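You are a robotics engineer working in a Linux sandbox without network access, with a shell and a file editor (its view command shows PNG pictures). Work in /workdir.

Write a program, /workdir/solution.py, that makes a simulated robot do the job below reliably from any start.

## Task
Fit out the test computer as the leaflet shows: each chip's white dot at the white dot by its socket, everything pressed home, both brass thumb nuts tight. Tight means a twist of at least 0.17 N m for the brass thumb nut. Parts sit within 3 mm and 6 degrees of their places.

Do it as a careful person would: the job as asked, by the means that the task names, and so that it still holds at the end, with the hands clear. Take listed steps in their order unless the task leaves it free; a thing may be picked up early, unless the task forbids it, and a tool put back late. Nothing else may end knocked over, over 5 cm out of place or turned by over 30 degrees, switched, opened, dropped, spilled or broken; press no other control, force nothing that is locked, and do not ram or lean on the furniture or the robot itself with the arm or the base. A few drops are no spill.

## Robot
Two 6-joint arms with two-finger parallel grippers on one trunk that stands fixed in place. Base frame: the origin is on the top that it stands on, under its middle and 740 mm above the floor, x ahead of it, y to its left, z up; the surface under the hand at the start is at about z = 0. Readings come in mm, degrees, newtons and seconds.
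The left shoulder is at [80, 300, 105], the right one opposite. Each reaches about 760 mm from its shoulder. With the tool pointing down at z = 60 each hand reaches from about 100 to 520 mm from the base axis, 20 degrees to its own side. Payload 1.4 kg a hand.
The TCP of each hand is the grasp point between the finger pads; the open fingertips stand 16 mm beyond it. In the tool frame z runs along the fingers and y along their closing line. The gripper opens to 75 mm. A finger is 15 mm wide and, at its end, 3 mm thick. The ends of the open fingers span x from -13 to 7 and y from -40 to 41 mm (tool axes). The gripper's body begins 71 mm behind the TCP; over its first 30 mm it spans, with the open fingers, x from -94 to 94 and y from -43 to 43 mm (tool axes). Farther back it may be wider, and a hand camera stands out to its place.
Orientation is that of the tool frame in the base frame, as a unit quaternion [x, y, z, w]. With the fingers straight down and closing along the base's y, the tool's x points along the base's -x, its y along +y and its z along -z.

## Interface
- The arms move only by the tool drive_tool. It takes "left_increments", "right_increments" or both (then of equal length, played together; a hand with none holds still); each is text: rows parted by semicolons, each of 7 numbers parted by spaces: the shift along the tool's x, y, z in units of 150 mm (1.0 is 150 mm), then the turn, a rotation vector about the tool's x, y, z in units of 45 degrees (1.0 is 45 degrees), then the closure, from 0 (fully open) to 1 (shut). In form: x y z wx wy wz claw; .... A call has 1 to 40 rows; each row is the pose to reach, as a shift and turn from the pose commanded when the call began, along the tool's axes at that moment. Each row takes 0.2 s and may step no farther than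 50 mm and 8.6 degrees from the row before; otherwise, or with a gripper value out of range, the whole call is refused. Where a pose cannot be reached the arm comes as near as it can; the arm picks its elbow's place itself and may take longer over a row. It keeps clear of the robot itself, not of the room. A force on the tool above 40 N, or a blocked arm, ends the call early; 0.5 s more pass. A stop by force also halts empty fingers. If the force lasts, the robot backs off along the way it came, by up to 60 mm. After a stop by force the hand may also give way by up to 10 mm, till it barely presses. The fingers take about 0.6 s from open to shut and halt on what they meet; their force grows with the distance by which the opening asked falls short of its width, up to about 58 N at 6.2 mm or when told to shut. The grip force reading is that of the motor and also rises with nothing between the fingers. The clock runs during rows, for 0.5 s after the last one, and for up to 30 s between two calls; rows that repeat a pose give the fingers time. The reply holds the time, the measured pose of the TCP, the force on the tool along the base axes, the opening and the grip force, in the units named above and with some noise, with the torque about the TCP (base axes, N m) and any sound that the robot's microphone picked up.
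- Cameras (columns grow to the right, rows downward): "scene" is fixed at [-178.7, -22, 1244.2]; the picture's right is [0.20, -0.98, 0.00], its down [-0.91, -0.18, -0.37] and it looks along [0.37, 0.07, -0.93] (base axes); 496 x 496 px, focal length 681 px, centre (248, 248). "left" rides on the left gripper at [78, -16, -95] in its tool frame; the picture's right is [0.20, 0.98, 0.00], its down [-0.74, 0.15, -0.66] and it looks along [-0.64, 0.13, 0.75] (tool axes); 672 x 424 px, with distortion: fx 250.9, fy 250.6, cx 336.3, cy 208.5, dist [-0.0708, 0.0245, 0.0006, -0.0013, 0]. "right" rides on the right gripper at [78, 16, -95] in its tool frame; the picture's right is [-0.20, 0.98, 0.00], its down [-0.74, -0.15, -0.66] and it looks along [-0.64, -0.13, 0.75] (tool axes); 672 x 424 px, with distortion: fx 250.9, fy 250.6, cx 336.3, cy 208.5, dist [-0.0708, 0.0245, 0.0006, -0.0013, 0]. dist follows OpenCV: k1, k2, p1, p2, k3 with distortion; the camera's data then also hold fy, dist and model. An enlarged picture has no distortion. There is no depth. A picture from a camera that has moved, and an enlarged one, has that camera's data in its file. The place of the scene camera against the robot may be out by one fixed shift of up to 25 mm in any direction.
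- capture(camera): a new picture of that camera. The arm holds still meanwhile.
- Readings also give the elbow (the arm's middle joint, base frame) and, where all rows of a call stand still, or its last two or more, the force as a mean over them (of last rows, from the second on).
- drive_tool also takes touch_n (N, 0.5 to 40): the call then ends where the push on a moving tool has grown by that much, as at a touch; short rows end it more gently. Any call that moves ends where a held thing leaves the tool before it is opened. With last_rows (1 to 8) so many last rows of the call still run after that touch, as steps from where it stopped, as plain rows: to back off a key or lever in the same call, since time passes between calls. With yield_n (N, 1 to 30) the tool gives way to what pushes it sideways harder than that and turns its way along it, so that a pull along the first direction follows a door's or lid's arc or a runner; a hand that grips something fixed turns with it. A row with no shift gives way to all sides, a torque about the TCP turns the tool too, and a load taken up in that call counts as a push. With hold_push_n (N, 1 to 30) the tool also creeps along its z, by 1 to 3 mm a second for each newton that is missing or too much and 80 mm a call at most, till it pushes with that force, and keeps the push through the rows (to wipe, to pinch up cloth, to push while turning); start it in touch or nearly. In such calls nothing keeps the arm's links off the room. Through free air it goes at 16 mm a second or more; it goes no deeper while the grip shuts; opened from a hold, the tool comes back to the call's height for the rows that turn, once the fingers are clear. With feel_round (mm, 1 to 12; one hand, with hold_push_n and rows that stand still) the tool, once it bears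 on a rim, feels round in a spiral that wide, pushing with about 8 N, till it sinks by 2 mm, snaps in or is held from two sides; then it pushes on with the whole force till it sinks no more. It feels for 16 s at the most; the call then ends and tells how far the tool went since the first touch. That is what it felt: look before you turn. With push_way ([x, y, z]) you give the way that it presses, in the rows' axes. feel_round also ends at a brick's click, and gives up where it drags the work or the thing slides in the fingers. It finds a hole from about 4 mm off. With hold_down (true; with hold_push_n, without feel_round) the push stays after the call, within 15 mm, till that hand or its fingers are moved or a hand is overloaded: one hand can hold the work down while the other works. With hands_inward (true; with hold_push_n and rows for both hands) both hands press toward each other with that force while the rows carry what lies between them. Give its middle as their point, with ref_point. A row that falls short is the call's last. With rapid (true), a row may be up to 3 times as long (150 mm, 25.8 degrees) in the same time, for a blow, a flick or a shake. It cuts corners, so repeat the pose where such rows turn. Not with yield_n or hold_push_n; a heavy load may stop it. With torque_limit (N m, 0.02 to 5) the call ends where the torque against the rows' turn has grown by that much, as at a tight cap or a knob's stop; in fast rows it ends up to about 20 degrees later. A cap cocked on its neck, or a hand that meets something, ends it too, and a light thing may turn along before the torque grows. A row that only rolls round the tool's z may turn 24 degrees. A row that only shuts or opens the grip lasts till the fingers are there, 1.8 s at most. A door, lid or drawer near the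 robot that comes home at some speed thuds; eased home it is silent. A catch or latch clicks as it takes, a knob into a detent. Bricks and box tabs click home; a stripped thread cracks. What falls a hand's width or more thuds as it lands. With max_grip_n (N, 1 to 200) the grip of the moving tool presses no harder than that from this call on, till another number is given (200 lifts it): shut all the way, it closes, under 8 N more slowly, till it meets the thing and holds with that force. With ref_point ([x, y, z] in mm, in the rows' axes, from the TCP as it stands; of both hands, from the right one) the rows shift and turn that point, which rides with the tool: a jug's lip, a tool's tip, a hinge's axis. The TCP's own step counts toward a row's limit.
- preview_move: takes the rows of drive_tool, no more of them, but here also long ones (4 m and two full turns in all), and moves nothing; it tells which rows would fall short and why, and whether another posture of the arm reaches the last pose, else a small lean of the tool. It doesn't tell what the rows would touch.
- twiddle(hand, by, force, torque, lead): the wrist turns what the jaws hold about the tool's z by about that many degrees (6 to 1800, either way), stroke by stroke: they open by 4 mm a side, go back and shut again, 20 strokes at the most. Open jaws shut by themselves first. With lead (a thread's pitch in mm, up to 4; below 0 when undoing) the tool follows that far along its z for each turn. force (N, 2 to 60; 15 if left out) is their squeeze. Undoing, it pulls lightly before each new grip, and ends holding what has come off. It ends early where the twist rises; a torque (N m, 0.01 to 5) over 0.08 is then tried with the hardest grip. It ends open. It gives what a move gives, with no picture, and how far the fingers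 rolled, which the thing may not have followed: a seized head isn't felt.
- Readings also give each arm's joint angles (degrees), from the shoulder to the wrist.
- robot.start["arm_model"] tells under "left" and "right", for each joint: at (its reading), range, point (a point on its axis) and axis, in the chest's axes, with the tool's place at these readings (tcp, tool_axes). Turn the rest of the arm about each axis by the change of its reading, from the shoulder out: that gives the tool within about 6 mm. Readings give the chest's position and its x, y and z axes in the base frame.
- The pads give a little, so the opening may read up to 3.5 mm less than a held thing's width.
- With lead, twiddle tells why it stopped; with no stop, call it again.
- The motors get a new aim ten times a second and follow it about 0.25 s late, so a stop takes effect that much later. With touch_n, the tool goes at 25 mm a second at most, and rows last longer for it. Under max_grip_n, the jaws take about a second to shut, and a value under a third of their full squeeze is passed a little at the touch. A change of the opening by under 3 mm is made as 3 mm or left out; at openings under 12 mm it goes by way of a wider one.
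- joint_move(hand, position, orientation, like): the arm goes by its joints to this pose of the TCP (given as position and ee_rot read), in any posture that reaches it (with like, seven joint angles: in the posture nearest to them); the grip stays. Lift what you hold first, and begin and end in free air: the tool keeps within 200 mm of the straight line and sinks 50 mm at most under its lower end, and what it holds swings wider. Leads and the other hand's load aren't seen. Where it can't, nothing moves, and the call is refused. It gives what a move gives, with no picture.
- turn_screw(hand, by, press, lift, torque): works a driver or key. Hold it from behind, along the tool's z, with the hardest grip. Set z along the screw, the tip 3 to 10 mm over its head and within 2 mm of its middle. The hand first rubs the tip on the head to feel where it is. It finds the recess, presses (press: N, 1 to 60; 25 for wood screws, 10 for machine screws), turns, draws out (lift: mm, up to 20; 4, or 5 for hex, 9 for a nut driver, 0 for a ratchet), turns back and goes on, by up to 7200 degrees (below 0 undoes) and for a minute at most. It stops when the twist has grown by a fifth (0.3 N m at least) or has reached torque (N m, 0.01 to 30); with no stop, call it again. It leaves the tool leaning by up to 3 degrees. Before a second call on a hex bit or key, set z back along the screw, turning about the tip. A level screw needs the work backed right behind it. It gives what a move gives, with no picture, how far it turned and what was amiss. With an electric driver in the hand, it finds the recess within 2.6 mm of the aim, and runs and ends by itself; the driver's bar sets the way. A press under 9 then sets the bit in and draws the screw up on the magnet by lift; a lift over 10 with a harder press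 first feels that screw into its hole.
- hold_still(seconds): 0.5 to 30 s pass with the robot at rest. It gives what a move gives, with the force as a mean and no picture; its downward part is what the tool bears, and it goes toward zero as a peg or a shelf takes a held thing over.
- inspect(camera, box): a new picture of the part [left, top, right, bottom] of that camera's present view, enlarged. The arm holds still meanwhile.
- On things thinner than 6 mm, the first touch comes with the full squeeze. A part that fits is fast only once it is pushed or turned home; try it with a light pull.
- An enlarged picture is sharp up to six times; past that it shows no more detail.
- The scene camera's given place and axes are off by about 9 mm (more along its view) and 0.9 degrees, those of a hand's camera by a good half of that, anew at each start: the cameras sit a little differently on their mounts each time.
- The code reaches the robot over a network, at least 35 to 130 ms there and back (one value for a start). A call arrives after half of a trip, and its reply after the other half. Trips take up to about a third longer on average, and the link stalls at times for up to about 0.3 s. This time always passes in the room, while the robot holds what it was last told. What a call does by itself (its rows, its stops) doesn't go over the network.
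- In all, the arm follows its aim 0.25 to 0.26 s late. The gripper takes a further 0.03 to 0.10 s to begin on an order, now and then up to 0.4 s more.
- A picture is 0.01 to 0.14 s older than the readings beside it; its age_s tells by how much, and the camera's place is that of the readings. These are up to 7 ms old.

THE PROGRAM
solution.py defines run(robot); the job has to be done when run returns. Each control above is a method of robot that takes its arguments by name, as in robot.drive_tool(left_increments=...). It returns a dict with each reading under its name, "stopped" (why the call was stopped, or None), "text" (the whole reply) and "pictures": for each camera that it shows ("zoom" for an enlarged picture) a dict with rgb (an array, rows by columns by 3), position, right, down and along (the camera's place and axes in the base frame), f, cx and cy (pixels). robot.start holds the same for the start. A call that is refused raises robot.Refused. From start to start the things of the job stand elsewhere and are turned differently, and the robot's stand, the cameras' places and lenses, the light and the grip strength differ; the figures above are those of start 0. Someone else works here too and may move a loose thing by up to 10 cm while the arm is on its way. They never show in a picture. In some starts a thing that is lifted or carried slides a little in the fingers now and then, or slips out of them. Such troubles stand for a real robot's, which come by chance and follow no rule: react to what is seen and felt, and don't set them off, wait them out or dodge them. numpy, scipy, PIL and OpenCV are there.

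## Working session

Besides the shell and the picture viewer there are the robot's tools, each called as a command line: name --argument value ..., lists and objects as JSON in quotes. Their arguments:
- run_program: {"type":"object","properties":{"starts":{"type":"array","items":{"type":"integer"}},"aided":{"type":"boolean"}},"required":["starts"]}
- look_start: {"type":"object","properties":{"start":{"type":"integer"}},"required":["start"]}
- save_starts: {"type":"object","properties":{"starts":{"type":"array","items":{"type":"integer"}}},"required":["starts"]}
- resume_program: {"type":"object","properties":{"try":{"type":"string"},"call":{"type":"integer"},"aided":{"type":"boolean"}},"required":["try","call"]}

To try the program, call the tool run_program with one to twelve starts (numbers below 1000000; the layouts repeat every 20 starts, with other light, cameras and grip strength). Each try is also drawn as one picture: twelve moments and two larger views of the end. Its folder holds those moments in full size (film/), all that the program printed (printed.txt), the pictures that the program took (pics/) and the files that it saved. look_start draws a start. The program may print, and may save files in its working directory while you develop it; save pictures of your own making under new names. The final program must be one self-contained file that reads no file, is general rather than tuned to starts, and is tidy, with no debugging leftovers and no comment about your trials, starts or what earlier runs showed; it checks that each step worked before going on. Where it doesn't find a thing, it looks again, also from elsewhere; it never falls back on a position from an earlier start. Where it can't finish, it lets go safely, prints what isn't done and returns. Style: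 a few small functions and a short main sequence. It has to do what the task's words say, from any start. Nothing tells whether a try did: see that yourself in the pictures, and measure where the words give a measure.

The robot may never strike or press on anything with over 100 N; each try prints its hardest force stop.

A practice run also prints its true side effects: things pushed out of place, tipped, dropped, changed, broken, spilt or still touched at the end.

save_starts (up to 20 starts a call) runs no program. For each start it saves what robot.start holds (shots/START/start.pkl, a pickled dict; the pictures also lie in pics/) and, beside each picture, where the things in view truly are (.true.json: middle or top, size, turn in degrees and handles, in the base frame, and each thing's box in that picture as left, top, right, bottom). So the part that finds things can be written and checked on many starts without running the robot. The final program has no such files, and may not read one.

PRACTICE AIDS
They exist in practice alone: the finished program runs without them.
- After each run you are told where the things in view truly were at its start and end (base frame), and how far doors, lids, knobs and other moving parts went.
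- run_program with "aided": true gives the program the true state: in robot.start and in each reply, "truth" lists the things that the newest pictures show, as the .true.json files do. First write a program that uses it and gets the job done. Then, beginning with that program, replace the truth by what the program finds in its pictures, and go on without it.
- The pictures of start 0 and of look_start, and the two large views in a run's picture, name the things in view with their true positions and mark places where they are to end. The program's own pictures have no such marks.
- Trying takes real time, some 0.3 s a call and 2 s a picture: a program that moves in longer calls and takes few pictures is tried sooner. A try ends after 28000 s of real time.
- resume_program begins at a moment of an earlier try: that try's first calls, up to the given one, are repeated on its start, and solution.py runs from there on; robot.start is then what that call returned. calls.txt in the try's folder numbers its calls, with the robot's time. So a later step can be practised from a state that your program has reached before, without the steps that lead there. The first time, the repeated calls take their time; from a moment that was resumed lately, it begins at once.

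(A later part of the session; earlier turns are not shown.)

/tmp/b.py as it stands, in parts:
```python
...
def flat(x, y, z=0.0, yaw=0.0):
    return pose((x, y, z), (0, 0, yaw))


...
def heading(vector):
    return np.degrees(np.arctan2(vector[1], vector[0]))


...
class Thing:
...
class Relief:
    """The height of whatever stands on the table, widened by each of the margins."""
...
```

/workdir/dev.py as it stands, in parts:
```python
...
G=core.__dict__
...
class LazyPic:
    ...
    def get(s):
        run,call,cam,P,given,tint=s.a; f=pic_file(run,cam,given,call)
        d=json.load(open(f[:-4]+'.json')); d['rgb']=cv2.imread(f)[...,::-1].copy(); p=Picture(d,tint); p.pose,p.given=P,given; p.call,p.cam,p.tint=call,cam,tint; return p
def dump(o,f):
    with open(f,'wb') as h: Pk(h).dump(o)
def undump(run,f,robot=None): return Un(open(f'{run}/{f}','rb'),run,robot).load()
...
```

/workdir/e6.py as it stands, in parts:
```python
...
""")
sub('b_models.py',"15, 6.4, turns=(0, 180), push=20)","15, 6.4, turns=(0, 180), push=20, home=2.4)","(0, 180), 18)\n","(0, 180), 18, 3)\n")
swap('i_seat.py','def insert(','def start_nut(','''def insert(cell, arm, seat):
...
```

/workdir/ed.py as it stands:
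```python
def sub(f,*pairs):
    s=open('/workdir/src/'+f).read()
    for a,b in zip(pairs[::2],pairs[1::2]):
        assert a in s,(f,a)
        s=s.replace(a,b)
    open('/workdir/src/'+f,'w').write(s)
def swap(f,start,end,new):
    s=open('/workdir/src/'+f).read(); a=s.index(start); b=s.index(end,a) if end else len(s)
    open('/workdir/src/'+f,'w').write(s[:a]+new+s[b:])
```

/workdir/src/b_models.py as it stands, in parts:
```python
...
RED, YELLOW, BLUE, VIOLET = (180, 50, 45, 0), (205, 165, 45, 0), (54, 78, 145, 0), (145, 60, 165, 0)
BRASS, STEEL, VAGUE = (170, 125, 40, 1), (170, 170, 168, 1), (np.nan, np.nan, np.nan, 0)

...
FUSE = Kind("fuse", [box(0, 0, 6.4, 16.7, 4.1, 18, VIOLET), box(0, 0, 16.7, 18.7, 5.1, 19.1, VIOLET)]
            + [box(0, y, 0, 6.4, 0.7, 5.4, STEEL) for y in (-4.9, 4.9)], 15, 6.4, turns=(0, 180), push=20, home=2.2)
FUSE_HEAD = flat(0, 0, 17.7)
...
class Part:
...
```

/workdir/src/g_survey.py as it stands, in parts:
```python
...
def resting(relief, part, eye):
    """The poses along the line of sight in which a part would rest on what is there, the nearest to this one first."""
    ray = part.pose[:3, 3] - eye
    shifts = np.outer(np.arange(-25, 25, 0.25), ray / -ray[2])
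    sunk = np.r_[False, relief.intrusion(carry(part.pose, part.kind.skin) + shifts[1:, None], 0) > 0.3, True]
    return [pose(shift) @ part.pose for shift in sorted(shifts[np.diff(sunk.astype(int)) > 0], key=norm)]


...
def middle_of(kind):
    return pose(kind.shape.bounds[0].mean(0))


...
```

```bash
cd /workdir; cat > t90.py <<'EOF'
from dev import *
import dev
fit=dev._fit
def cases():
    for run in sorted(glob.glob('/workdir/runs/06[469]_*')+glob.glob('/workdir/runs/07[025]_*')):
        L=int(run.split('start')[1])%20
        if L not in (0,1,7,8,10,12,14,15,16) or not os.path.exists(run+'/fits.pkl'): continue
        try: F=undump(run,'fits.pkl')
        except Exception as e: print(run,e); continue
        skip=-1
        for i,d in enumerate(F):
            if d['by']=='fit_loose' and tuple(d['doubt'])==(1.5,1.5,7,8,8,8) and i>skip and d['name'] in('LYING_FUSE','CLOCK'):
                skip=i+1; yield run,L,i,d,F[i+1]
def level_of(kind,P):
    m=middle_of(kind); return flat(*(P@m)[:3,3],heading(P[:,0]))@inv(m)
def desc(P): return 'z%5.1f t%3.0f y%5.0f'%(P[2,3],np.degrees(np.arccos(P[2,2])),heading(P[:,0]))
if __name__=='__main__':
    rows=[]
    for run,L,i,d,e in cases():
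        kind=G[d['name']]; P=d['things'][0].pose; others=d['others']; pic=d['pic'].get(); m=middle_of(kind)
        eye=d['frame'][:3,3]+250*d['frame'][:3,2]; relief=Relief(others[3:])
        flatly=resting(relief,Part(kind,level_of(kind,P)),eye)[0]
        R=[]
        for turn in (0,180):
            for g,doubt,frame in ((flatly,(3,3,1.5,.5,.5,4),flatly@m),(P,(1.5,1.5,7,8,8,8),d['frame'])):
                g=g@m@flat(0,0,0,turn)@inv(m); f=fit(pic,[Thing(kind.shape,g)],others,doubt,frame,8,.85); R.append((f.score,f.count,f.motion@g))
        old=max((d,e),key=lambda x:x['score']*(x['count']>25)); oldP=old['motion']@old['things'][0].pose
        rows.append((L,os.path.basename(run),i,d['name'],P,oldP,R))
        print('L%d'%L,os.path.basename(run)[:3],run.split('start')[1],i,d['name'][:5],'| old',desc(oldP),'|',' | '.join('%.2f n%d %s'%(s,n,desc(p)) for s,n,p in R),flush=True)
    pickle.dump(rows,open('t90.pkl','wb'))
EOF
python - <<'EOF'
from ed import *
sub('b_models.py',"0.7, 5.4, STEEL)","0.7, 5.4, TIN)","BRASS, STEEL, VAGUE = (170, 125, 40, 1), (170, 170, 168, 1), (np.nan, np.nan, np.nan, 0)","BRASS, STEEL, TIN, VAGUE = (170, 125, 40, 1), (170, 170, 168, 1), (205, 205, 200, 1), (np.nan, np.nan, np.nan, 0)")
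EOF
time python t90.py > t90.txt 2>&1; sort -s -k1,1V t90.txt | grep LYING | cut -c1-200
```

```text
L1 066 1 87 LYING | old z  1.8 t 23 y -176 | 0.37 n151 z  4.5 t  0 y -177 | 0.86 n116 z  1.6 t 23 y -176 | 0.23 n162 z  5.9 t  0 y    3 | 0.49 n169 z  4.1 t 31 y    4
L1 066 1 212 LYING | old z  2.5 t  3 y -176 | 0.78 n150 z  2.4 t  0 y -176 | 0.77 n138 z  2.4 t  3 y -176 | 0.52 n159 z -1.1 t  0 y    4 | 0.58 n122 z -0.8 t  3 y    5
L1 070 61 80 LYING | old z -3.4 t 20 y -178 | 0.42 n144 z  4.0 t  0 y -179 | 0.86 n138 z -3.4 t 20 y -178 | 0.26 n161 z  4.2 t  0 y    0 | 0.45 n123 z -2.1 t 13 y   -5
L1 070 61 221 LYING | old z  2.3 t  3 y  176 | 0.76 n151 z  2.0 t  0 y  176 | 0.79 n151 z  2.3 t  3 y  176 | 0.53 n117 z -0.6 t  0 y   -4 | 0.59 n149 z  2.9 t  4 y   -4
L1 072 81 69 LYING | old z  3.0 t 28 y -175 | 0.71 n117 z  6.1 t  0 y -176 | 0.89 n97 z  3.0 t 27 y -175 | 0.48 n158 z  5.5 t  0 y    4 | 0.37 n139 z  3.3 t 17 y    3
L10 064 10 70 LYING | old z  4.7 t 17 y  -75 | 0.65 n120 z -1.1 t  0 y  -77 | 0.79 n200 z  4.6 t 17 y  -75 | 0.49 n103 z -0.3 t  0 y  103 | 0.48 n139 z  2.3 t 16 y  105
L10 066 10 97 LYING | old z  1.8 t 29 y  -74 | 0.68 n118 z -0.7 t  0 y  -80 | 0.91 n92 z  1.5 t 29 y  -74 | 0.58 n134 z -0.7 t  0 y  105 | 0.53 n135 z  5.7 t 17 y  105
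L10 069 50 111 LYING | old z  1.3 t 17 y  -76 | 0.24 n174 z  4.4 t  0 y  -77 | 0.70 n168 z  1.3 t 17 y  -76 | 0.29 n131 z  4.6 t  0 y  103 | 0.60 n147 z -4.3 t 26 y  106
L10 069 50 117 LYING | old z  2.0 t 18 y  -74 | 0.50 n93 z -0.5 t  0 y  -71 | 0.67 n178 z  2.0 t 18 y  -74 | 0.33 n109 z  0.1 t  0 y  103 | 0.50 n153 z  0.3 t 27 y  106
L10 070 70 73 LYING | old z  3.3 t 17 y  -76 | 0.32 n177 z -0.2 t  0 y  -79 | 0.72 n172 z  3.3 t 17 y  -76 | 0.42 n106 z  0.3 t  0 y  103 | 0.44 n138 z -0.8 t 27 y  106
L10 072 90 104 LYING | old z  0.7 t 17 y  -76 | 0.31 n178 z  4.5 t  0 y  -82 | 0.72 n172 z  0.7 t 17 y  -76 | 0.38 n119 z  5.0 t  0 y  103 | 0.62 n153 z -4.1 t 27 y  106
L10 075 110 106 LYING | old z  2.7 t 17 y  -76 | 0.31 n179 z  0.3 t  0 y  -81 | 0.71 n170 z  2.7 t 17 y  -76 | 0.40 n107 z  0.2 t  0 y  103 | 0.52 n166 z -2.1 t 27 y  105
L12 064 12 89 LYING | old z  3.6 t  4 y -132 | 0.73 n63 z  5.4 t  0 y -134 | 0.95 n88 z  3.9 t  4 y -132 | 0.36 n125 z  5.6 t  0 y   46 | 0.53 n166 z  8.0 t  9 y   48
L12 069 52 83 LYING | old z  4.3 t  4 y -134 | 0.68 n134 z  7.2 t  0 y -135 | 0.93 n92 z  4.3 t  5 y -134 | 0.50 n94 z  4.9 t  0 y   46 | 0.54 n102 z  3.8 t  5 y   47
L12 075 112 99 LYING | old z 11.0 t  5 y -134 | 0.75 n97 z  6.0 t  0 y -135 | 0.79 n144 z  9.9 t  6 y -133 | 0.42 n124 z  5.1 t  0 y   47 | 0.50 n126 z  7.5 t  6 y   47
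L12 075 112 239 LYING | old z  2.0 t  8 y   45 | 0.94 n74 z  5.1 t  0 y -134 | 0.27 n25 z  5.4 t  2 y -139 | 0.89 n47 z  6.2 t  0 y   46 | 0.80 n49 z  2.0 t  8 y   45
L12 075 112 249 LYING | old z  2.9 t 10 y   47 | 0.95 n74 z  5.2 t  0 y -135 | 0.64 n40 z  7.3 t  7 y -135 | 0.88 n53 z  6.1 t  0 y   45 | 0.73 n75 z  1.5 t  9 y   44
L12 075 112 259 LYING | old z  2.4 t 15 y   53 | 0.96 n46 z  5.5 t  0 y -134 | 0.57 n35 z  6.1 t  5 y -133 | 0.86 n41 z  5.6 t  0 y   46 | 0.79 n47 z  2.4 t 15 y   53
L12 075 112 269 LYING | old z  1.6 t  7 y   44 | 0.95 n74 z  5.2 t  0 y -135 | 0.32 n59 z  4.0 t  5 y -135 | 0.85 n53 z  5.4 t  0 y   45 | 0.76 n49 z  1.5 t  8 y   44
L12 075 112 279 LYING | old z  6.3 t  5 y   43 | 0.61 n135 z  6.2 t  0 y -137 | 0.75 n169 z  8.7 t  7 y -137 | 0.50 n106 z  4.2 t  0 y   43 | 0.61 n139 z  6.5 t  4 y   43
L12 075 112 283 LYING | old z  2.9 t  2 y -138 | 0.29 n135 z  5.8 t  0 y   43 | 0.53 n110 z  4.6 t  7 y   43 | 0.93 n66 z  3.8 t  0 y -137 | 0.93 n61 z  3.1 t  4 y -137
L12 075 112 293 LYING | old z  4.4 t  3 y -134 | 0.89 n103 z  3.8 t  1 y -135 | 0.83 n130 z  4.7 t  3 y -134 | 0.58 n95 z  3.8 t  0 y   45 | 0.58 n122 z  8.1 t  7 y   46
L12 075 112 297 LYING | old z  2.6 t  6 y -135 | 0.98 n68 z  3.3 t  0 y -135 | 0.95 n67 z  2.6 t  6 y -135 | 0.27 n151 z  6.1 t  0 y   45 | 0.51 n112 z  6.5 t  6 y   44
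L12 075 112 307 LYING | old z  5.6 t 12 y   44 | 0.57 n68 z  4.2 t  0 y   43 | 0.53 n156 z  4.2 t  3 y   44 | 0.63 n136 z  4.8 t  0 y -137 | 0.69 n136 z  5.1 t  6 y -136
L12 075 112 311 LYING | old z  2.4 t  4 y -137 | 0.28 n161 z  5.6 t  0 y   43 | 0.52 n138 z  6.5 t 11 y   47 | 0.95 n66 z  3.6 t  0 y -137 | 0.85 n73 z  2.6 t  5 y -137
L12 075 112 321 LYING | old z  5.2 t  3 y   41 | 0.67 n132 z  4.4 t  0 y -140 | 0.67 n134 z  5.5 t  4 y -140 | 0.54 n86 z  4.6 t  0 y   41 | 0.55 n160 z  5.2 t  3 y   41
L12 075 112 324 LYING | old z  1.4 t  6 y   39 | 0.82 n45 z  5.4 t  0 y   40 | 0.56 n108 z  4.8 t 13 y   40 | 0.97 n49 z  3.5 t  0 y -140 | 0.00 n0 z  6.3 t  3 y -139
L12 075 112 332 LYING | old z  0.9 t  5 y -142 | 0.97 n46 z  5.7 t  0 y -140 | 0.97 n61 z  1.1 t  8 y -138 | 0.48 n78 z  6.1 t  0 y   40 | 0.59 n54 z  3.7 t 18 y   43
L12 075 112 338 LYING | old z  6.8 t 13 y -139 | 0.78 n122 z  8.0 t  0 y -139 | 0.98 n99 z  8.0 t  4 y -140 | 0.45 n85 z  6.4 t  0 y   40 | 0.56 n136 z  5.5 t  5 y   40
L12 075 112 348 LYING | old z  4.2 t  4 y -142 | 0.61 n137 z  3.9 t  0 y -143 | 0.71 n124 z  3.7 t  9 y -140 | 0.58 n80 z  4.2 t  0 y   38 | 0.56 n135 z  5.0 t  3 y   38
L12 075 112 351 LYING | old z -0.7 t  6 y -142 | 0.95 n63 z  7.5 t  0 y -142 | 0.00 n0 z  5.4 t  4 y -142 | 0.50 n73 z  5.3 t  0 y   38 | 0.55 n31 z  1.0 t  5 y   31
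L12 075 112 357 LYING | old z  0.8 t  4 y -142 | 0.95 n46 z  5.9 t  0 y -142 | 0.95 n46 z  0.8 t  4 y -142 | 0.48 n80 z  6.3 t  0 y   38 | 0.57 n81 z  3.4 t  4 y   39
L12 075 112 363 LYING | old z  8.9 t  5 y -144 | 0.63 n125 z  6.2 t  0 y -140 | 0.57 n170 z  8.0 t  6 y -142 | 0.48 n93 z  7.0 t  0 y   39 | 0.50 n160 z  7.0 t 12 y   35
L12 075 112 366 LYING | old z  4.6 t  4 y -142 | 0.87 n100 z  4.5 t  0 y -142 | 0.93 n167 z  4.0 t  3 y -142 | 0.30 n164 z  5.5 t  0 y   38 | 0.40 n131 z  7.1 t  7 y   38
L14 064 14 90 LYING | old z  5.8 t 11 y   78 | 0.68 n169 z  6.1 t  0 y   78 | 0.84 n134 z  5.6 t  5 y   78 | 0.53 n133 z  6.8 t  0 y -102 | 0.47 n96 z  6.9 t  9 y -102
L14 064 14 346 LYING | old z 17.9 t 19 y   87 | 0.25 n130 z 23.9 t  0 y   88 | 0.29 n149 z 17.9 t 19 y   87 | 0.23 n170 z 23.7 t  0 y  -93 | 0.29 n133 z 17.4 t 12 y  -92
L14 064 14 400 LYING | old z 16.9 t 20 y   86 | 0.21 n139 z 23.5 t  0 y   88 | 0.38 n120 z 16.8 t 20 y   86 | 0.37 n110 z 23.0 t  0 y  -92 | 0.21 n108 z 16.3 t 18 y  -93
L14 064 14 419 LYING | old z 16.6 t 20 y   86 | 0.23 n144 z 23.6 t  0 y   88 | 0.31 n98 z 15.6 t 18 y   87 | 0.32 n111 z 23.5 t  0 y  -92 | 0.20 n114 z 18.4 t 14 y -102
L14 066 14 89 LYING | old z  6.1 t  4 y   78 | 0.70 n168 z  6.0 t  0 y   78 | 0.85 n133 z  5.5 t  6 y   78 | 0.50 n133 z  6.8 t  0 y -102 | 0.50 n163 z  8.2 t 13 y -102
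L14 066 14 197 LYING | old z 14.4 t  3 y  -38 | 0.05 n86 z 64.8 t  0 y  -40 | 0.94 n56 z 14.4 t  3 y  -38 | 0.12 n106 z 64.7 t  0 y  141 | 0.34 n153 z 17.1 t  3 y  140
L14 070 74 56 LYING | old z  5.4 t  7 y   78 | 0.65 n179 z  5.7 t  0 y   78 | 0.89 n142 z  5.2 t  6 y   78 | 0.45 n150 z  6.4 t  0 y -102 | 0.54 n102 z  7.3 t  3 y -102
L14 075 114 82 LYING | old z  4.1 t  5 y   78 | 0.63 n135 z  4.6 t  0 y   78 | 0.89 n100 z  4.6 t  5 y   78 | 0.31 n147 z  5.6 t  0 y -102 | 0.67 n85 z  2.9 t  6 y  -99
L14 075 114 324 LYING | old z 23.9 t 28 y -161 | 0.21 n137 z 24.6 t  0 y -156 | 0.36 n131 z 24.3 t 34 y -157 | 0.17 n162 z 23.8 t  0 y   17 | 0.18 n101 z 22.7 t 38 y   32
L14 075 114 335 LYING | old z 22.4 t 10 y   17 | 0.29 n108 z 23.3 t  0 y -163 | 0.25 n132 z 22.9 t 18 y -163 | 0.19 n167 z 24.3 t  0 y   18 | 0.34 n74 z 21.3 t 19 y   17
L14 075 114 345 LYING | old z 34.2 t 49 y    7 | 0.23 n116 z 23.5 t  0 y   16 | 0.32 n131 z 27.6 t 45 y    6 | 0.25 n158 z 23.4 t  0 y -163 | 0.23 n122 z 23.0 t 36 y -171
L14 075 114 380 LYING | old z 33.3 t 19 y   22 | 0.22 n120 z 22.9 t  0 y -160 | 0.19 n121 z 17.3 t 20 y -161 | 0.22 n158 z 24.1 t  0 y   17 | 0.24 n139 z 33.5 t 20 y   22
L14 075 114 443 LYING | old z 25.6 t 43 y -161 | 0.22 n134 z 24.9 t  0 y -156 | 0.31 n133 z 24.6 t 34 y -157 | 0.20 n158 z 23.9 t  0 y   17 | 0.17 n120 z 30.4 t 40 y   23
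L14 075 114 481 LYING | old z 29.9 t  3 y   16 | 0.37 n141 z 24.1 t  0 y -164 | 0.32 n151 z 32.5 t  7 y -164 | 0.20 n160 z 23.8 t  0 y   16 | 0.34 n123 z 29.9 t  3 y   16
L14 075 114 524 LYING | old z 24.3 t 35 y -157 | 0.19 n140 z 24.6 t  0 y -155 | 0.30 n127 z 24.3 t 35 y -157 | 0.17 n162 z 23.7 t  0 y   17 | 0.15 n103 z 19.0 t 38 y   28
L14 075 114 563 LYING | old z 25.9 t 39 y -157 | 0.20 n133 z 24.7 t  0 y -155 | 0.30 n128 z 26.1 t 38 y -157 | 0.17 n159 z 23.9 t  0 y   17 | 0.17 n101 z 22.0 t 35 y   23
L15 064 15 61 LYING | old z  3.3 t  4 y  120 | 0.76 n95 z  5.0 t  0 y  119 | 0.88 n97 z  3.6 t  5 y  119 | 0.60 n129 z  4.9 t  0 y  -61 | 0.67 n147 z  5.4 t  2 y  -61
L15 064 15 238 LYING | old z 22.0 t  4 y  101 | 0.19 n112 z 23.3 t  0 y   99 | 0.23 n112 z 20.0 t  3 y   99 | 0.20 n152 z 23.4 t  0 y  -84 | 0.24 n131 z 20.9 t  6 y  -81
L15 064 15 464 LYING | old z 15.5 t  9 y  -80 | 0.31 n138 z 24.0 t  0 y   96 | 0.38 n65 z 14.9 t  7 y  100 | 0.23 n170 z 23.6 t  0 y  -82 | 0.42 n94 z 15.5 t  9 y  -80
L15 064 15 467 LYING | old z 24.2 t 28 y   96 | 0.27 n148 z 22.7 t  0 y  -79 | 0.27 n182 z 20.7 t 10 y  -81 | 0.27 n142 z 22.7 t  0 y  101 | 0.47 n131 z 25.1 t 33 y   95
L15 064 15 470 LYING | old z 16.9 t 31 y   93 | 0.26 n120 z 20.6 t  0 y   94 | 0.33 n93 z 17.0 t 32 y   93 | 0.26 n93 z 19.8 t  0 y  -79 | 0.17 n137 z 15.9 t 27 y  -81
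L15 066 15 62 LYING | old z  3.2 t  4 y  120 | 0.76 n97 z  5.1 t  0 y  119 | 0.87 n97 z  3.1 t  5 y  119 | 0.60 n131 z  5.1 t  0 y  -61 | 0.61 n129 z  5.6 t  2 y  -61
L15 069 55 75 LYING | old z 10.8 t  4 y  119 | 0.79 n107 z  5.0 t  0 y  118 | 0.90 n75 z 10.8 t  4 y  119 | 0.55 n129 z  4.9 t  0 y  -61 | 0.53 n136 z 10.9 t  4 y  -61
L15 070 75 61 LYING | old z  9.5 t  6 y  119 | 0.67 n110 z  5.3 t  0 y  119 | 0.80 n119 z  5.1 t  6 y  119 | 0.53 n108 z  5.3 t  0 y  -61 | 0.56 n128 z  7.8 t  2 y  -61
L15 075 115 75 LYING | old z  2.1 t  2 y  119 | 0.76 n115 z  4.8 t  0 y  118 | 0.77 n158 z  2.6 t  4 y  119 | 0.57 n128 z  5.2 t  0 y  -61 | 0.55 n129 z  3.6 t  2 y  -61
L15 075 115 215 LYING | old z  5.4 t  6 y  119 | 0.57 n190 z  6.4 t  0 y  118 | 0.72 n182 z  4.2 t  6 y  118 | 0.36 n150 z  3.8 t  0 y  -62 | 0.52 n133 z  2.3 t  3 y  -61
L16 064 16 54 LYING | old z  4.8 t  4 y -111 | 0.37 n102 z 19.2 t  0 y -113 | 0.87 n66 z  4.8 t  4 y -111 | 0.33 n96 z 19.1 t  0 y   67 | 0.63 n61 z  3.2 t 10 y   66
L16 064 16 74 LYING | old z  7.0 t  3 y -111 | 0.65 n76 z 19.0 t  0 y -110 | 0.92 n69 z  7.0 t  4 y -111 | 0.42 n152 z 19.7 t  0 y   69 | 0.46 n69 z 10.2 t 24 y   68
L16 064 16 120 LYING | old z  9.2 t  5 y -113 | 0.77 n65 z 19.6 t  0 y -111 | 0.93 n51 z  9.2 t  5 y -112 | 0.41 n115 z 19.2 t  0 y   68 | 0.47 n51 z  8.4 t  6 y   67
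L16 064 16 129 LYING | old z  6.3 t  2 y -111 | 0.56 n109 z 19.5 t  0 y -112 | 0.63 n80 z  6.3 t  1 y -111 | 0.35 n129 z 20.0 t  0 y   65 | 0.59 n77 z  4.5 t 11 y   70
L16 064 16 134 LYING | old z  5.0 t  2 y -110 | 0.39 n152 z 19.2 t  0 y   68 | 0.52 n64 z  6.5 t 16 y   67 | 0.54 n79 z 18.6 t  0 y -110 | 0.84 n73 z  5.0 t  2 y -110
L16 064 16 139 LYING | old z 10.0 t 13 y -111 | 0.62 n117 z 18.5 t  0 y -111 | 0.90 n95 z 10.0 t 13 y -111 | 0.24 n147 z 20.3 t  0 y   72 | 0.45 n99 z  6.6 t  6 y   63
L16 064 16 144 LYING | old z  5.9 t  7 y -114 | 0.59 n64 z 17.7 t  0 y -109 | 0.94 n55 z  6.0 t  7 y -114 | 0.31 n84 z 17.5 t  0 y   68 | 0.60 n58 z  8.2 t 15 y   68
L16 064 16 149 LYING | old z  6.9 t  6 y -112 | 0.52 n151 z 19.9 t  0 y -111 | 0.70 n89 z  6.9 t  6 y -112 | 0.30 n155 z 20.2 t  0 y   65 | 0.53 n88 z  6.1 t  8 y   65
L16 064 16 154 LYING | old z  9.6 t  5 y -112 | 0.74 n68 z 18.8 t  0 y -111 | 0.97 n51 z  9.6 t  5 y -112 | 0.38 n83 z 18.8 t  0 y   65 | 0.57 n41 z 11.9 t  3 y   66
L16 064 16 165 LYING | old z  6.2 t  3 y -112 | 0.61 n114 z 19.6 t  0 y -112 | 0.79 n84 z  6.2 t  3 y -112 | 0.34 n88 z 19.2 t  0 y   68 | 0.59 n73 z  6.4 t 13 y   63
L16 064 16 170 LYING | old z  5.0 t  4 y -111 | 0.37 n145 z 19.7 t  0 y   68 | 0.52 n64 z  8.7 t 20 y   70 | 0.48 n114 z 18.9 t  0 y -112 | 0.81 n76 z  5.0 t  4 y -111
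L16 064 16 287 LYING | old z  6.2 t  3 y -111 | 0.49 n153 z 19.9 t  0 y -110 | 0.77 n86 z  6.2 t  3 y -111 | 0.33 n146 z 19.7 t  0 y   65 | 0.64 n95 z  3.1 t 14 y   62
L16 064 16 294 LYING | old z  9.7 t  5 y -112 | 0.83 n65 z 18.5 t  0 y -110 | 0.90 n51 z  9.7 t  5 y -112 | 0.39 n115 z 18.2 t  0 y   68 | 0.56 n38 z 11.3 t  2 y   67
L16 064 16 306 LYING | old z 17.2 t  5 y -111 | 0.06 n154 z 20.4 t  0 y -112 | 0.13 n144 z 17.2 t  5 y -112 | 0.07 n87 z 20.2 t  0 y   69 | 0.06 n167 z 24.5 t  9 y   76
L16 064 16 311 LYING | old z  6.5 t  2 y -110 | 0.63 n79 z 19.1 t  0 y -110 | 0.91 n74 z  6.5 t  2 y -110 | 0.44 n150 z 19.9 t  0 y   69 | 0.49 n71 z 13.2 t 23 y   68
L16 064 16 316 LYING | old z  5.0 t 12 y   64 | 0.59 n108 z 18.5 t  0 y -112 | 0.64 n79 z  7.9 t  3 y -111 | 0.38 n131 z 19.0 t  0 y   68 | 0.67 n79 z  4.9 t 12 y   64
L16 064 16 321 LYING | old z  7.2 t  4 y -111 | 0.61 n86 z 19.0 t  0 y -111 | 0.86 n60 z  7.2 t  4 y -111 | 0.38 n146 z 19.6 t  0 y   68 | 0.54 n61 z 10.6 t 14 y   67
L16 064 16 339 LYING | old z  5.8 t  4 y -112 | 0.57 n134 z 19.9 t  0 y -112 | 0.79 n84 z  5.8 t  4 y -112 | 0.29 n97 z 19.1 t  0 y   61 | 0.31 n42 z 11.0 t 14 y   93
L16 064 16 344 LYING | old z  9.0 t  6 y -112 | 0.76 n53 z 19.1 t  0 y -110 | 0.90 n40 z  9.4 t  6 y -112 | 0.47 n126 z 17.7 t  0 y   66 | 0.47 n35 z  9.9 t  1 y   66
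L16 064 16 389 LYING | old z  6.5 t  6 y -112 | 0.53 n151 z 18.4 t  0 y -113 | 0.86 n88 z  6.6 t  6 y -112 | 0.31 n114 z 20.0 t  0 y   68 | 0.61 n87 z  5.9 t 11 y   61
L16 064 16 394 LYING | old z 10.2 t  4 y -112 | 0.66 n92 z 18.9 t  0 y -111 | 0.93 n53 z 10.2 t  4 y -112 | 0.42 n83 z 18.2 t  0 y   66 | 0.37 n54 z 11.3 t  3 y   67
L16 064 16 399 LYING | old z  6.5 t  3 y -111 | 0.61 n83 z 19.5 t  0 y -110 | 0.87 n69 z  6.5 t  3 y -111 | 0.36 n157 z 20.8 t  0 y   68 | 0.48 n72 z 13.3 t 23 y   68
L16 064 16 404 LYING | old z  9.2 t 11 y -111 | 0.61 n118 z 18.7 t  0 y -111 | 0.89 n95 z  9.2 t 11 y -111 | 0.28 n144 z 20.0 t  0 y   69 | 0.52 n58 z 11.6 t 44 y   56
L16 064 16 409 LYING | old z  9.9 t  4 y -111 | 0.41 n94 z 18.9 t  0 y -113 | 0.86 n66 z  9.9 t  4 y -111 | 0.40 n75 z 18.9 t  0 y   68 | 0.60 n58 z  7.3 t 11 y   67
L16 064 16 414 LYING | old z  6.9 t  3 y -111 | 0.59 n85 z 19.3 t  0 y -111 | 0.86 n61 z  7.0 t  3 y -111 | 0.36 n140 z 20.3 t  0 y   68 | 0.55 n53 z 10.9 t 11 y   63
L16 064 16 435 LYING | old z 10.1 t 15 y   63 | 0.46 n143 z 19.6 t  0 y -112 | 0.60 n81 z 12.0 t  4 y -111 | 0.36 n123 z 20.6 t  0 y   65 | 0.63 n79 z 10.2 t 15 y   63
L16 064 16 441 LYING | old z  7.9 t  5 y -112 | 0.40 n113 z 19.1 t  0 y   68 | 0.55 n54 z 10.5 t 14 y   64 | 0.56 n88 z 18.9 t  0 y -112 | 0.87 n50 z  7.1 t  9 y -112
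L16 064 16 450 LYING | old z  5.9 t  6 y -112 | 0.53 n152 z 18.5 t  0 y -113 | 0.78 n94 z  5.9 t  6 y -112 | 0.27 n125 z 19.7 t  0 y   68 | 0.52 n91 z  5.1 t  6 y   65
L16 064 16 455 LYING | old z 10.3 t  5 y -112 | 0.76 n70 z 19.1 t  0 y -110 | 0.93 n52 z 10.3 t  5 y -112 | 0.41 n83 z 18.2 t  0 y   66 | 0.37 n54 z 11.2 t  3 y   67
L16 064 16 460 LYING | old z  6.7 t  2 y -110 | 0.58 n83 z 19.5 t  0 y -110 | 0.84 n74 z  6.7 t  2 y -110 | 0.39 n158 z 20.8 t  0 y   68 | 0.49 n77 z 12.9 t 23 y   68
L16 064 16 465 LYING | old z  9.8 t 13 y -111 | 0.62 n117 z 18.6 t  0 y -111 | 0.89 n95 z  9.9 t 12 y -111 | 0.27 n148 z 20.3 t  0 y   72 | 0.32 n99 z  7.8 t  8 y   67
L16 064 16 470 LYING | old z  9.9 t  3 y -111 | 0.37 n92 z 19.0 t  0 y -113 | 0.86 n67 z  9.9 t  4 y -111 | 0.41 n76 z 18.7 t  0 y   68 | 0.62 n63 z  7.1 t 10 y   66
L16 064 16 475 LYING | old z  7.2 t  4 y -111 | 0.58 n88 z 19.3 t  0 y -111 | 0.84 n60 z  7.2 t  4 y -111 | 0.37 n146 z 20.0 t  0 y   69 | 0.53 n62 z 11.8 t 14 y   64
L16 064 16 514 LYING | old z  7.1 t  4 y -111 | 0.68 n78 z 19.3 t  0 y -112 | 0.97 n59 z  7.1 t  4 y -111 | 0.25 n104 z 19.7 t  0 y   71 | 0.57 n65 z 10.0 t  8 y   65
L16 064 16 519 LYING | old z  5.7 t  2 y -110 | 0.60 n80 z 19.3 t  0 y -110 | 0.85 n74 z  5.7 t  2 y -110 | 0.41 n151 z 20.8 t  0 y   68 | 0.50 n72 z 12.5 t 22 y   68
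L16 064 16 524 LYING | old z  6.2 t 18 y   66 | 0.56 n108 z 18.3 t  0 y -112 | 0.67 n79 z  6.8 t  2 y -111 | 0.38 n128 z 19.0 t  0 y   68 | 0.66 n83 z  6.1 t 18 y   66
L16 064 16 529 LYING | old z  6.2 t  4 y -110 | 0.36 n146 z 19.9 t  0 y   68 | 0.48 n57 z  8.7 t 10 y   69 | 0.48 n108 z 18.9 t  0 y -111 | 0.88 n58 z  6.2 t  4 y -110
L16 064 16 540 LYING | old z  8.0 t  5 y -112 | 0.30 n118 z 20.6 t  0 y   68 | 0.65 n87 z  8.3 t 12 y   63 | 0.48 n142 z 19.5 t  0 y -112 | 0.74 n87 z  8.1 t  5 y -112
L16 064 16 545 LYING | old z  9.9 t  5 y -112 | 0.66 n92 z 18.9 t  0 y -111 | 0.93 n51 z  9.9 t  5 y -112 | 0.42 n95 z 18.0 t  0 y   70 | 0.57 n41 z 12.2 t  2 y   66
L16 064 16 550 LYING | old z  6.2 t  2 y -110 | 0.61 n89 z 19.3 t  0 y -110 | 0.91 n70 z  6.3 t  2 y -110 | 0.39 n157 z 20.1 t  0 y   69 | 0.48 n67 z 12.7 t 24 y   69
L16 064 16 555 LYING | old z  6.7 t  3 y -112 | 0.66 n114 z 19.7 t  0 y -112 | 0.79 n84 z  6.7 t  3 y -112 | 0.30 n99 z 19.0 t  0 y   62 | 0.77 n85 z  3.5 t 14 y   63
L16 064 16 561 LYING | old z  7.0 t  5 y -112 | 0.39 n130 z 18.8 t  0 y   68 | 0.50 n36 z  9.5 t 18 y   64 | 0.63 n108 z 19.4 t  0 y -112 | 0.87 n52 z  7.7 t 10 y -112
L16 064 16 584 LYING | old z  8.9 t  4 y -111 | 0.58 n92 z 20.3 t  0 y -111 | 0.73 n77 z  8.9 t  4 y -111 | 0.36 n164 z 21.0 t  0 y   68 | 0.39 n102 z 13.8 t  9 y   64
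L16 064 16 589 LYING | old z  7.3 t  2 y -111 | 0.55 n109 z 18.2 t  0 y -112 | 0.63 n79 z  7.3 t  2 y -111 | 0.35 n130 z 18.7 t  0 y   68 | 0.62 n77 z  4.9 t 12 y   70
L16 064 16 594 LYING | old z  4.9 t  2 y -110 | 0.40 n152 z 19.2 t  0 y   68 | 0.52 n62 z  6.5 t 16 y   67 | 0.49 n75 z 18.4 t  0 y -110 | 0.83 n71 z  4.9 t  2 y -110
L16 064 16 599 LYING | old z  9.7 t 11 y -111 | 0.60 n116 z 18.7 t  0 y -111 | 0.89 n94 z  9.7 t 11 y -111 | 0.25 n150 z 20.4 t  0 y   72 | 0.41 n78 z  7.0 t  7 y   67
L16 064 16 604 LYING | old z 10.2 t  4 y -111 | 0.37 n90 z 19.0 t  0 y -113 | 0.87 n66 z 10.1 t  4 y -111 | 0.40 n73 z 18.8 t  0 y   68 | 0.64 n58 z  7.8 t 11 y   68
L16 064 16 609 LYING | old z  7.4 t  4 y -110 | 0.58 n83 z 19.2 t  0 y -111 | 0.86 n60 z  7.3 t  4 y -110 | 0.38 n150 z 19.9 t  0 y   68 | 0.41 n76 z 10.4 t 15 y   72
L16 064 16 620 LYING | old z  8.3 t  6 y -113 | 0.55 n86 z 18.3 t  1 y -112 | 0.94 n52 z  8.3 t  6 y -113 | 0.32 n106 z 19.0 t  0 y   68 | 0.44 n51 z  5.6 t  3 y   67
L16 064 16 625 LYING | old z  7.5 t  2 y -112 | 0.59 n114 z 20.1 t  0 y -112 | 0.75 n91 z  7.5 t  2 y -112 | 0.34 n91 z 20.0 t  0 y   68 | 0.62 n86 z  4.9 t 12 y   66
L16 064 16 631 LYING | old z  7.3 t  6 y -112 | 0.39 n128 z 19.0 t  0 y   68 | 0.61 n34 z  6.6 t 19 y   66 | 0.55 n88 z 18.5 t  0 y -112 | 0.88 n49 z  7.4 t  6 y -112
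L16 064 16 640 LYING | old z  6.0 t  6 y -112 | 0.50 n149 z 19.0 t  0 y -112 | 0.76 n93 z  6.0 t  6 y -112 | 0.29 n127 z 20.1 t  0 y   68 | 0.51 n87 z  6.7 t  6 y   66
L16 064 16 645 LYING | old z 10.0 t  4 y -112 | 0.81 n63 z 18.2 t  0 y -111 | 0.91 n52 z 10.0 t  4 y -112 | 0.37 n115 z 18.6 t  0 y   68 | 0.57 n37 z 11.0 t  1 y   67
L16 064 16 659 LYING | old z  8.7 t  6 y -111 | 0.65 n79 z 19.3 t  0 y -112 | 0.93 n73 z  8.7 t  6 y -111 | 0.28 n154 z 20.4 t  0 y   67 | 0.55 n64 z  9.3 t  9 y   65
L16 064 16 664 LYING | old z  6.0 t  3 y -110 | 0.58 n82 z 19.0 t  0 y -110 | 0.86 n73 z  6.0 t  3 y -110 | 0.38 n152 z 20.5 t  0 y   68 | 0.50 n72 z 12.5 t 23 y   68
L16 064 16 669 LYING | old z  6.6 t 19 y   66 | 0.54 n108 z 18.4 t  0 y -112 | 0.64 n79 z  7.0 t  2 y -111 | 0.36 n132 z 19.0 t  0 y   68 | 0.65 n78 z  6.6 t 14 y   67
L16 064 16 674 LYING | old z  5.5 t  4 y -111 | 0.32 n150 z 19.3 t  0 y   68 | 0.48 n49 z  7.4 t 13 y   70 | 0.47 n112 z 18.6 t  0 y -111 | 0.90 n59 z  5.6 t  4 y -111
L16 064 16 685 LYING | old z  7.1 t  6 y -112 | 0.47 n143 z 19.6 t  0 y -112 | 0.73 n86 z  7.1 t  6 y -112 | 0.26 n135 z 20.3 t  0 y   68 | 0.56 n85 z  7.3 t  9 y   64
L16 064 16 690 LYING | old z 10.4 t  4 y -112 | 0.71 n59 z 19.6 t  0 y -112 | 0.94 n54 z 10.4 t  4 y -112 | 0.41 n83 z 18.2 t  0 y   66 | 0.51 n42 z 12.2 t  2 y   66
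L16 064 16 695 LYING | old z  4.5 t  2 y -110 | 0.69 n80 z 19.1 t  0 y -110 | 0.89 n71 z  4.5 t  2 y -110 | 0.37 n156 z 19.8 t  0 y   68 | 0.49 n72 z 11.2 t 25 y   68
L16 064 16 700 LYING | old z  5.2 t  4 y -112 | 0.54 n142 z 19.4 t  0 y -112 | 0.80 n84 z  5.0 t  4 y -112 | 0.28 n102 z 19.1 t  0 y   68 | 0.73 n86 z  2.6 t 11 y   65
L16 064 16 706 LYING | old z  8.0 t  5 y -112 | 0.41 n118 z 18.9 t  0 y   68 | 0.60 n33 z  7.7 t 18 y   66 | 0.55 n88 z 18.5 t  0 y -112 | 0.89 n44 z  7.9 t  5 y -112
L16 064 16 715 LYING | old z  6.4 t  4 y -110 | 0.59 n79 z 19.0 t  0 y -112 | 0.93 n58 z  6.4 t  4 y -110 | 0.39 n106 z 19.5 t  0 y   68 | 0.58 n65 z  6.9 t  7 y   65
L16 064 16 720 LYING | old z  4.9 t  5 y -113 | 0.56 n68 z 18.5 t  0 y -108 | 0.93 n57 z  4.9 t  5 y -113 | 0.30 n89 z 19.3 t  0 y   68 | 0.60 n58 z  7.0 t  7 y   69
L16 064 16 725 LYING | old z  8.5 t  4 y -111 | 0.57 n75 z 19.8 t  0 y -112 | 0.82 n51 z  8.5 t  4 y -111 | 0.37 n145 z 20.0 t  0 y   68 | 0.49 n67 z 10.0 t 17 y   67
L16 064 16 742 LYING | old z  6.1 t  6 y -112 | 0.47 n145 z 19.4 t  0 y -112 | 0.74 n81 z  6.1 t  6 y -112 | 0.27 n164 z 20.0 t  0 y   68 | 0.63 n63 z  6.8 t 18 y   77
L16 064 16 747 LYING | old z 10.0 t  5 y -112 | 0.79 n67 z 18.9 t  0 y -111 | 0.91 n52 z 10.0 t  5 y -112 | 0.35 n84 z 18.8 t  0 y   65 | 0.55 n59 z 12.1 t  4 y   66
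L16 064 16 756 LYING | old z 10.2 t  3 y -110 | 0.65 n81 z 19.4 t  0 y -112 | 0.93 n58 z 10.3 t  3 y -110 | 0.25 n103 z 20.5 t  0 y   67 | 0.53 n63 z 10.1 t 11 y   65
L16 064 16 761 LYING | old z  6.0 t  2 y -110 | 0.58 n81 z 19.3 t  0 y -110 | 0.85 n74 z  6.0 t  2 y -110 | 0.41 n152 z 20.4 t  0 y   68 | 0.48 n71 z 12.6 t 23 y   68
L16 064 16 766 LYING | old z  7.4 t  2 y -111 | 0.57 n108 z 18.3 t  0 y -112 | 0.65 n76 z  7.4 t  2 y -111 | 0.30 n131 z 19.0 t  0 y   65 | 0.62 n79 z  6.9 t 15 y   67
L16 064 16 771 LYING | old z  5.6 t  4 y -111 | 0.34 n148 z 19.5 t  0 y   68 | 0.47 n56 z  7.7 t 10 y   69 | 0.57 n99 z 18.8 t  0 y -112 | 0.82 n60 z  5.6 t  4 y -111
L16 064 16 784 LYING | old z  8.8 t  3 y -110 | 0.63 n80 z 19.7 t  0 y -111 | 0.87 n81 z  9.1 t  3 y -110 | 0.43 n97 z 20.5 t  0 y   68 | 0.57 n60 z 13.5 t 10 y   65
L16 064 16 789 LYING | old z  8.7 t  2 y -109 | 0.54 n69 z 20.0 t  0 y -108 | 0.83 n57 z  8.6 t  2 y -109 | 0.28 n94 z 18.8 t  0 y   67 | 0.55 n56 z  8.2 t 12 y   69
L16 064 16 794 LYING | old z  7.2 t  3 y -111 | 0.66 n78 z 19.0 t  0 y -110 | 0.92 n69 z  7.2 t  3 y -111 | 0.44 n153 z 19.6 t  0 y   69 | 0.52 n69 z  9.6 t  9 y   65
L16 064 16 799 LYING | old z  6.2 t  4 y -112 | 0.59 n113 z 19.4 t  0 y -112 | 0.82 n83 z  6.2 t  4 y -112 | 0.31 n97 z 19.2 t  0 y   68 | 0.70 n85 z  4.3 t 13 y   64
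L16 064 16 804 LYING | old z  8.9 t  8 y -111 | 0.44 n114 z 18.6 t  0 y   68 | 0.56 n34 z  9.7 t 17 y   66 | 0.56 n70 z 18.5 t  0 y -112 | 0.97 n43 z  9.0 t  8 y -111
L16 066 16 76 LYING | old z  7.5 t  6 y -113 | 0.52 n106 z 18.8 t  1 y -112 | 1.00 n43 z  7.5 t  6 y -113 | 0.38 n125 z 19.6 t  0 y   68 | 0.50 n50 z  3.9 t  5 y   70
L16 066 16 91 LYING | old z  6.6 t  3 y -111 | 0.69 n64 z 19.2 t  0 y -109 | 0.94 n65 z  6.6 t  3 y -111 | 0.46 n142 z 19.8 t  0 y   69 | 0.43 n69 z 12.5 t 13 y   62
L16 066 16 107 LYING | old z  6.5 t  2 y -111 | 0.50 n139 z 18.8 t  0 y -112 | 0.64 n96 z  6.5 t  2 y -111 | 0.32 n121 z 19.0 t  0 y   65 | 0.62 n97 z  5.2 t 10 y   67
L16 066 16 110 LYING | old z  6.4 t  2 y -111 | 0.57 n82 z 18.1 t  0 y -111 | 0.80 n81 z  6.4 t  2 y -111 | 0.25 n133 z 18.3 t  0 y   67 | 0.42 n99 z  8.6 t  7 y   67
L16 066 16 115 LYING | old z  9.4 t  5 y -113 | 0.52 n90 z 19.6 t  0 y -112 | 0.85 n65 z  9.4 t  5 y -113 | 0.37 n134 z 19.4 t  0 y   68 | 0.52 n74 z  8.4 t  3 y   68
L16 066 16 139 LYING | old z  8.2 t  8 y -112 | 0.28 n142 z 19.8 t  0 y -112 | 0.83 n69 z  8.2 t  8 y -112 | 0.36 n126 z 19.8 t  0 y   67 | 0.43 n89 z  8.2 t  7 y   69
L16 066 16 240 LYING | old z 10.0 t  4 y -114 | 0.24 n95 z 20.0 t  0 y   62 | 0.70 n43 z  7.5 t 15 y   61 | 0.50 n113 z 19.3 t  0 y -112 | 0.64 n59 z  8.3 t  1 y -112
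L16 066 16 243 LYING | old z  8.4 t  9 y   68 | 0.64 n76 z 18.0 t  0 y -111 | 0.76 n24 z  7.1 t  7 y -112 | 0.33 n118 z 19.6 t  0 y   67 | 0.58 n44 z  8.3 t 10 y   69
L16 066 16 248 LYING | old z 11.9 t 22 y -105 | 0.63 n64 z 19.5 t  0 y -112 | 0.50 n90 z 13.7 t  5 y -112 | 0.27 n131 z 19.6 t  0 y   71 | 0.40 n46 z 11.9 t  8 y   91
L16 066 16 251 LYING | old z 11.4 t 20 y   74 | 0.75 n61 z 18.9 t  0 y -110 | 0.80 n34 z  9.7 t  6 y -111 | 0.42 n134 z 20.1 t  0 y   69 | 0.56 n45 z 11.4 t 20 y   74
L16 066 16 256 LYING | old z  8.1 t  2 y -112 | 0.37 n95 z 18.5 t  0 y -112 | 0.66 n55 z  8.1 t  2 y -112 | 0.29 n117 z 18.8 t  0 y   65 | 0.46 n15 z  9.1 t  9 y   89
L16 066 16 263 LYING | old z 10.6 t  4 y -112 | 0.63 n101 z 19.7 t  0 y -112 | 0.88 n18 z 10.6 t  4 y -112 | 0.37 n140 z 20.1 t  0 y   68 | 0.54 n35 z 10.8 t  4 y   69
L16 066 16 268 LYING | old z 13.1 t  7 y   69 | 0.63 n63 z 19.5 t  0 y -112 | 0.90 n21 z  9.7 t 10 y -111 | 0.35 n133 z 20.1 t  0 y   68 | 0.46 n64 z 13.2 t  7 y   69
L16 066 16 273 LYING | old z  9.1 t 11 y -116 | 0.56 n105 z 19.5 t  0 y -112 | 0.68 n49 z  9.0 t 11 y -116 | 0.30 n66 z 19.5 t  0 y   63 | 0.43 n18 z 11.7 t 12 y   90
L16 066 16 279 LYING | old z 20.1 t  8 y -104 | 0.02 n116 z 19.0 t  0 y   63 | 0.01 n149 z 17.6 t 10 y   67 | 0.07 n149 z 19.8 t  0 y -115 | 0.03 n154 z 17.3 t 11 y -109
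L16 070 76 78 LYING | old z  9.9 t  6 y -112 | 0.68 n129 z  7.4 t  0 y -111 | 0.68 n166 z  9.9 t  6 y -112 | 0.47 n120 z  7.5 t  0 y   68 | 0.60 n136 z 10.7 t  3 y   68
L16 070 76 84 LYING | old z  7.3 t  5 y -112 | 0.75 n137 z  6.6 t  0 y -110 | 0.86 n91 z  7.3 t  5 y -112 | 0.54 n96 z  7.4 t  0 y   68 | 0.68 n68 z  4.4 t  9 y   67
real	1m39.636s
user	1m33.471s
sys	0m2.867s
```

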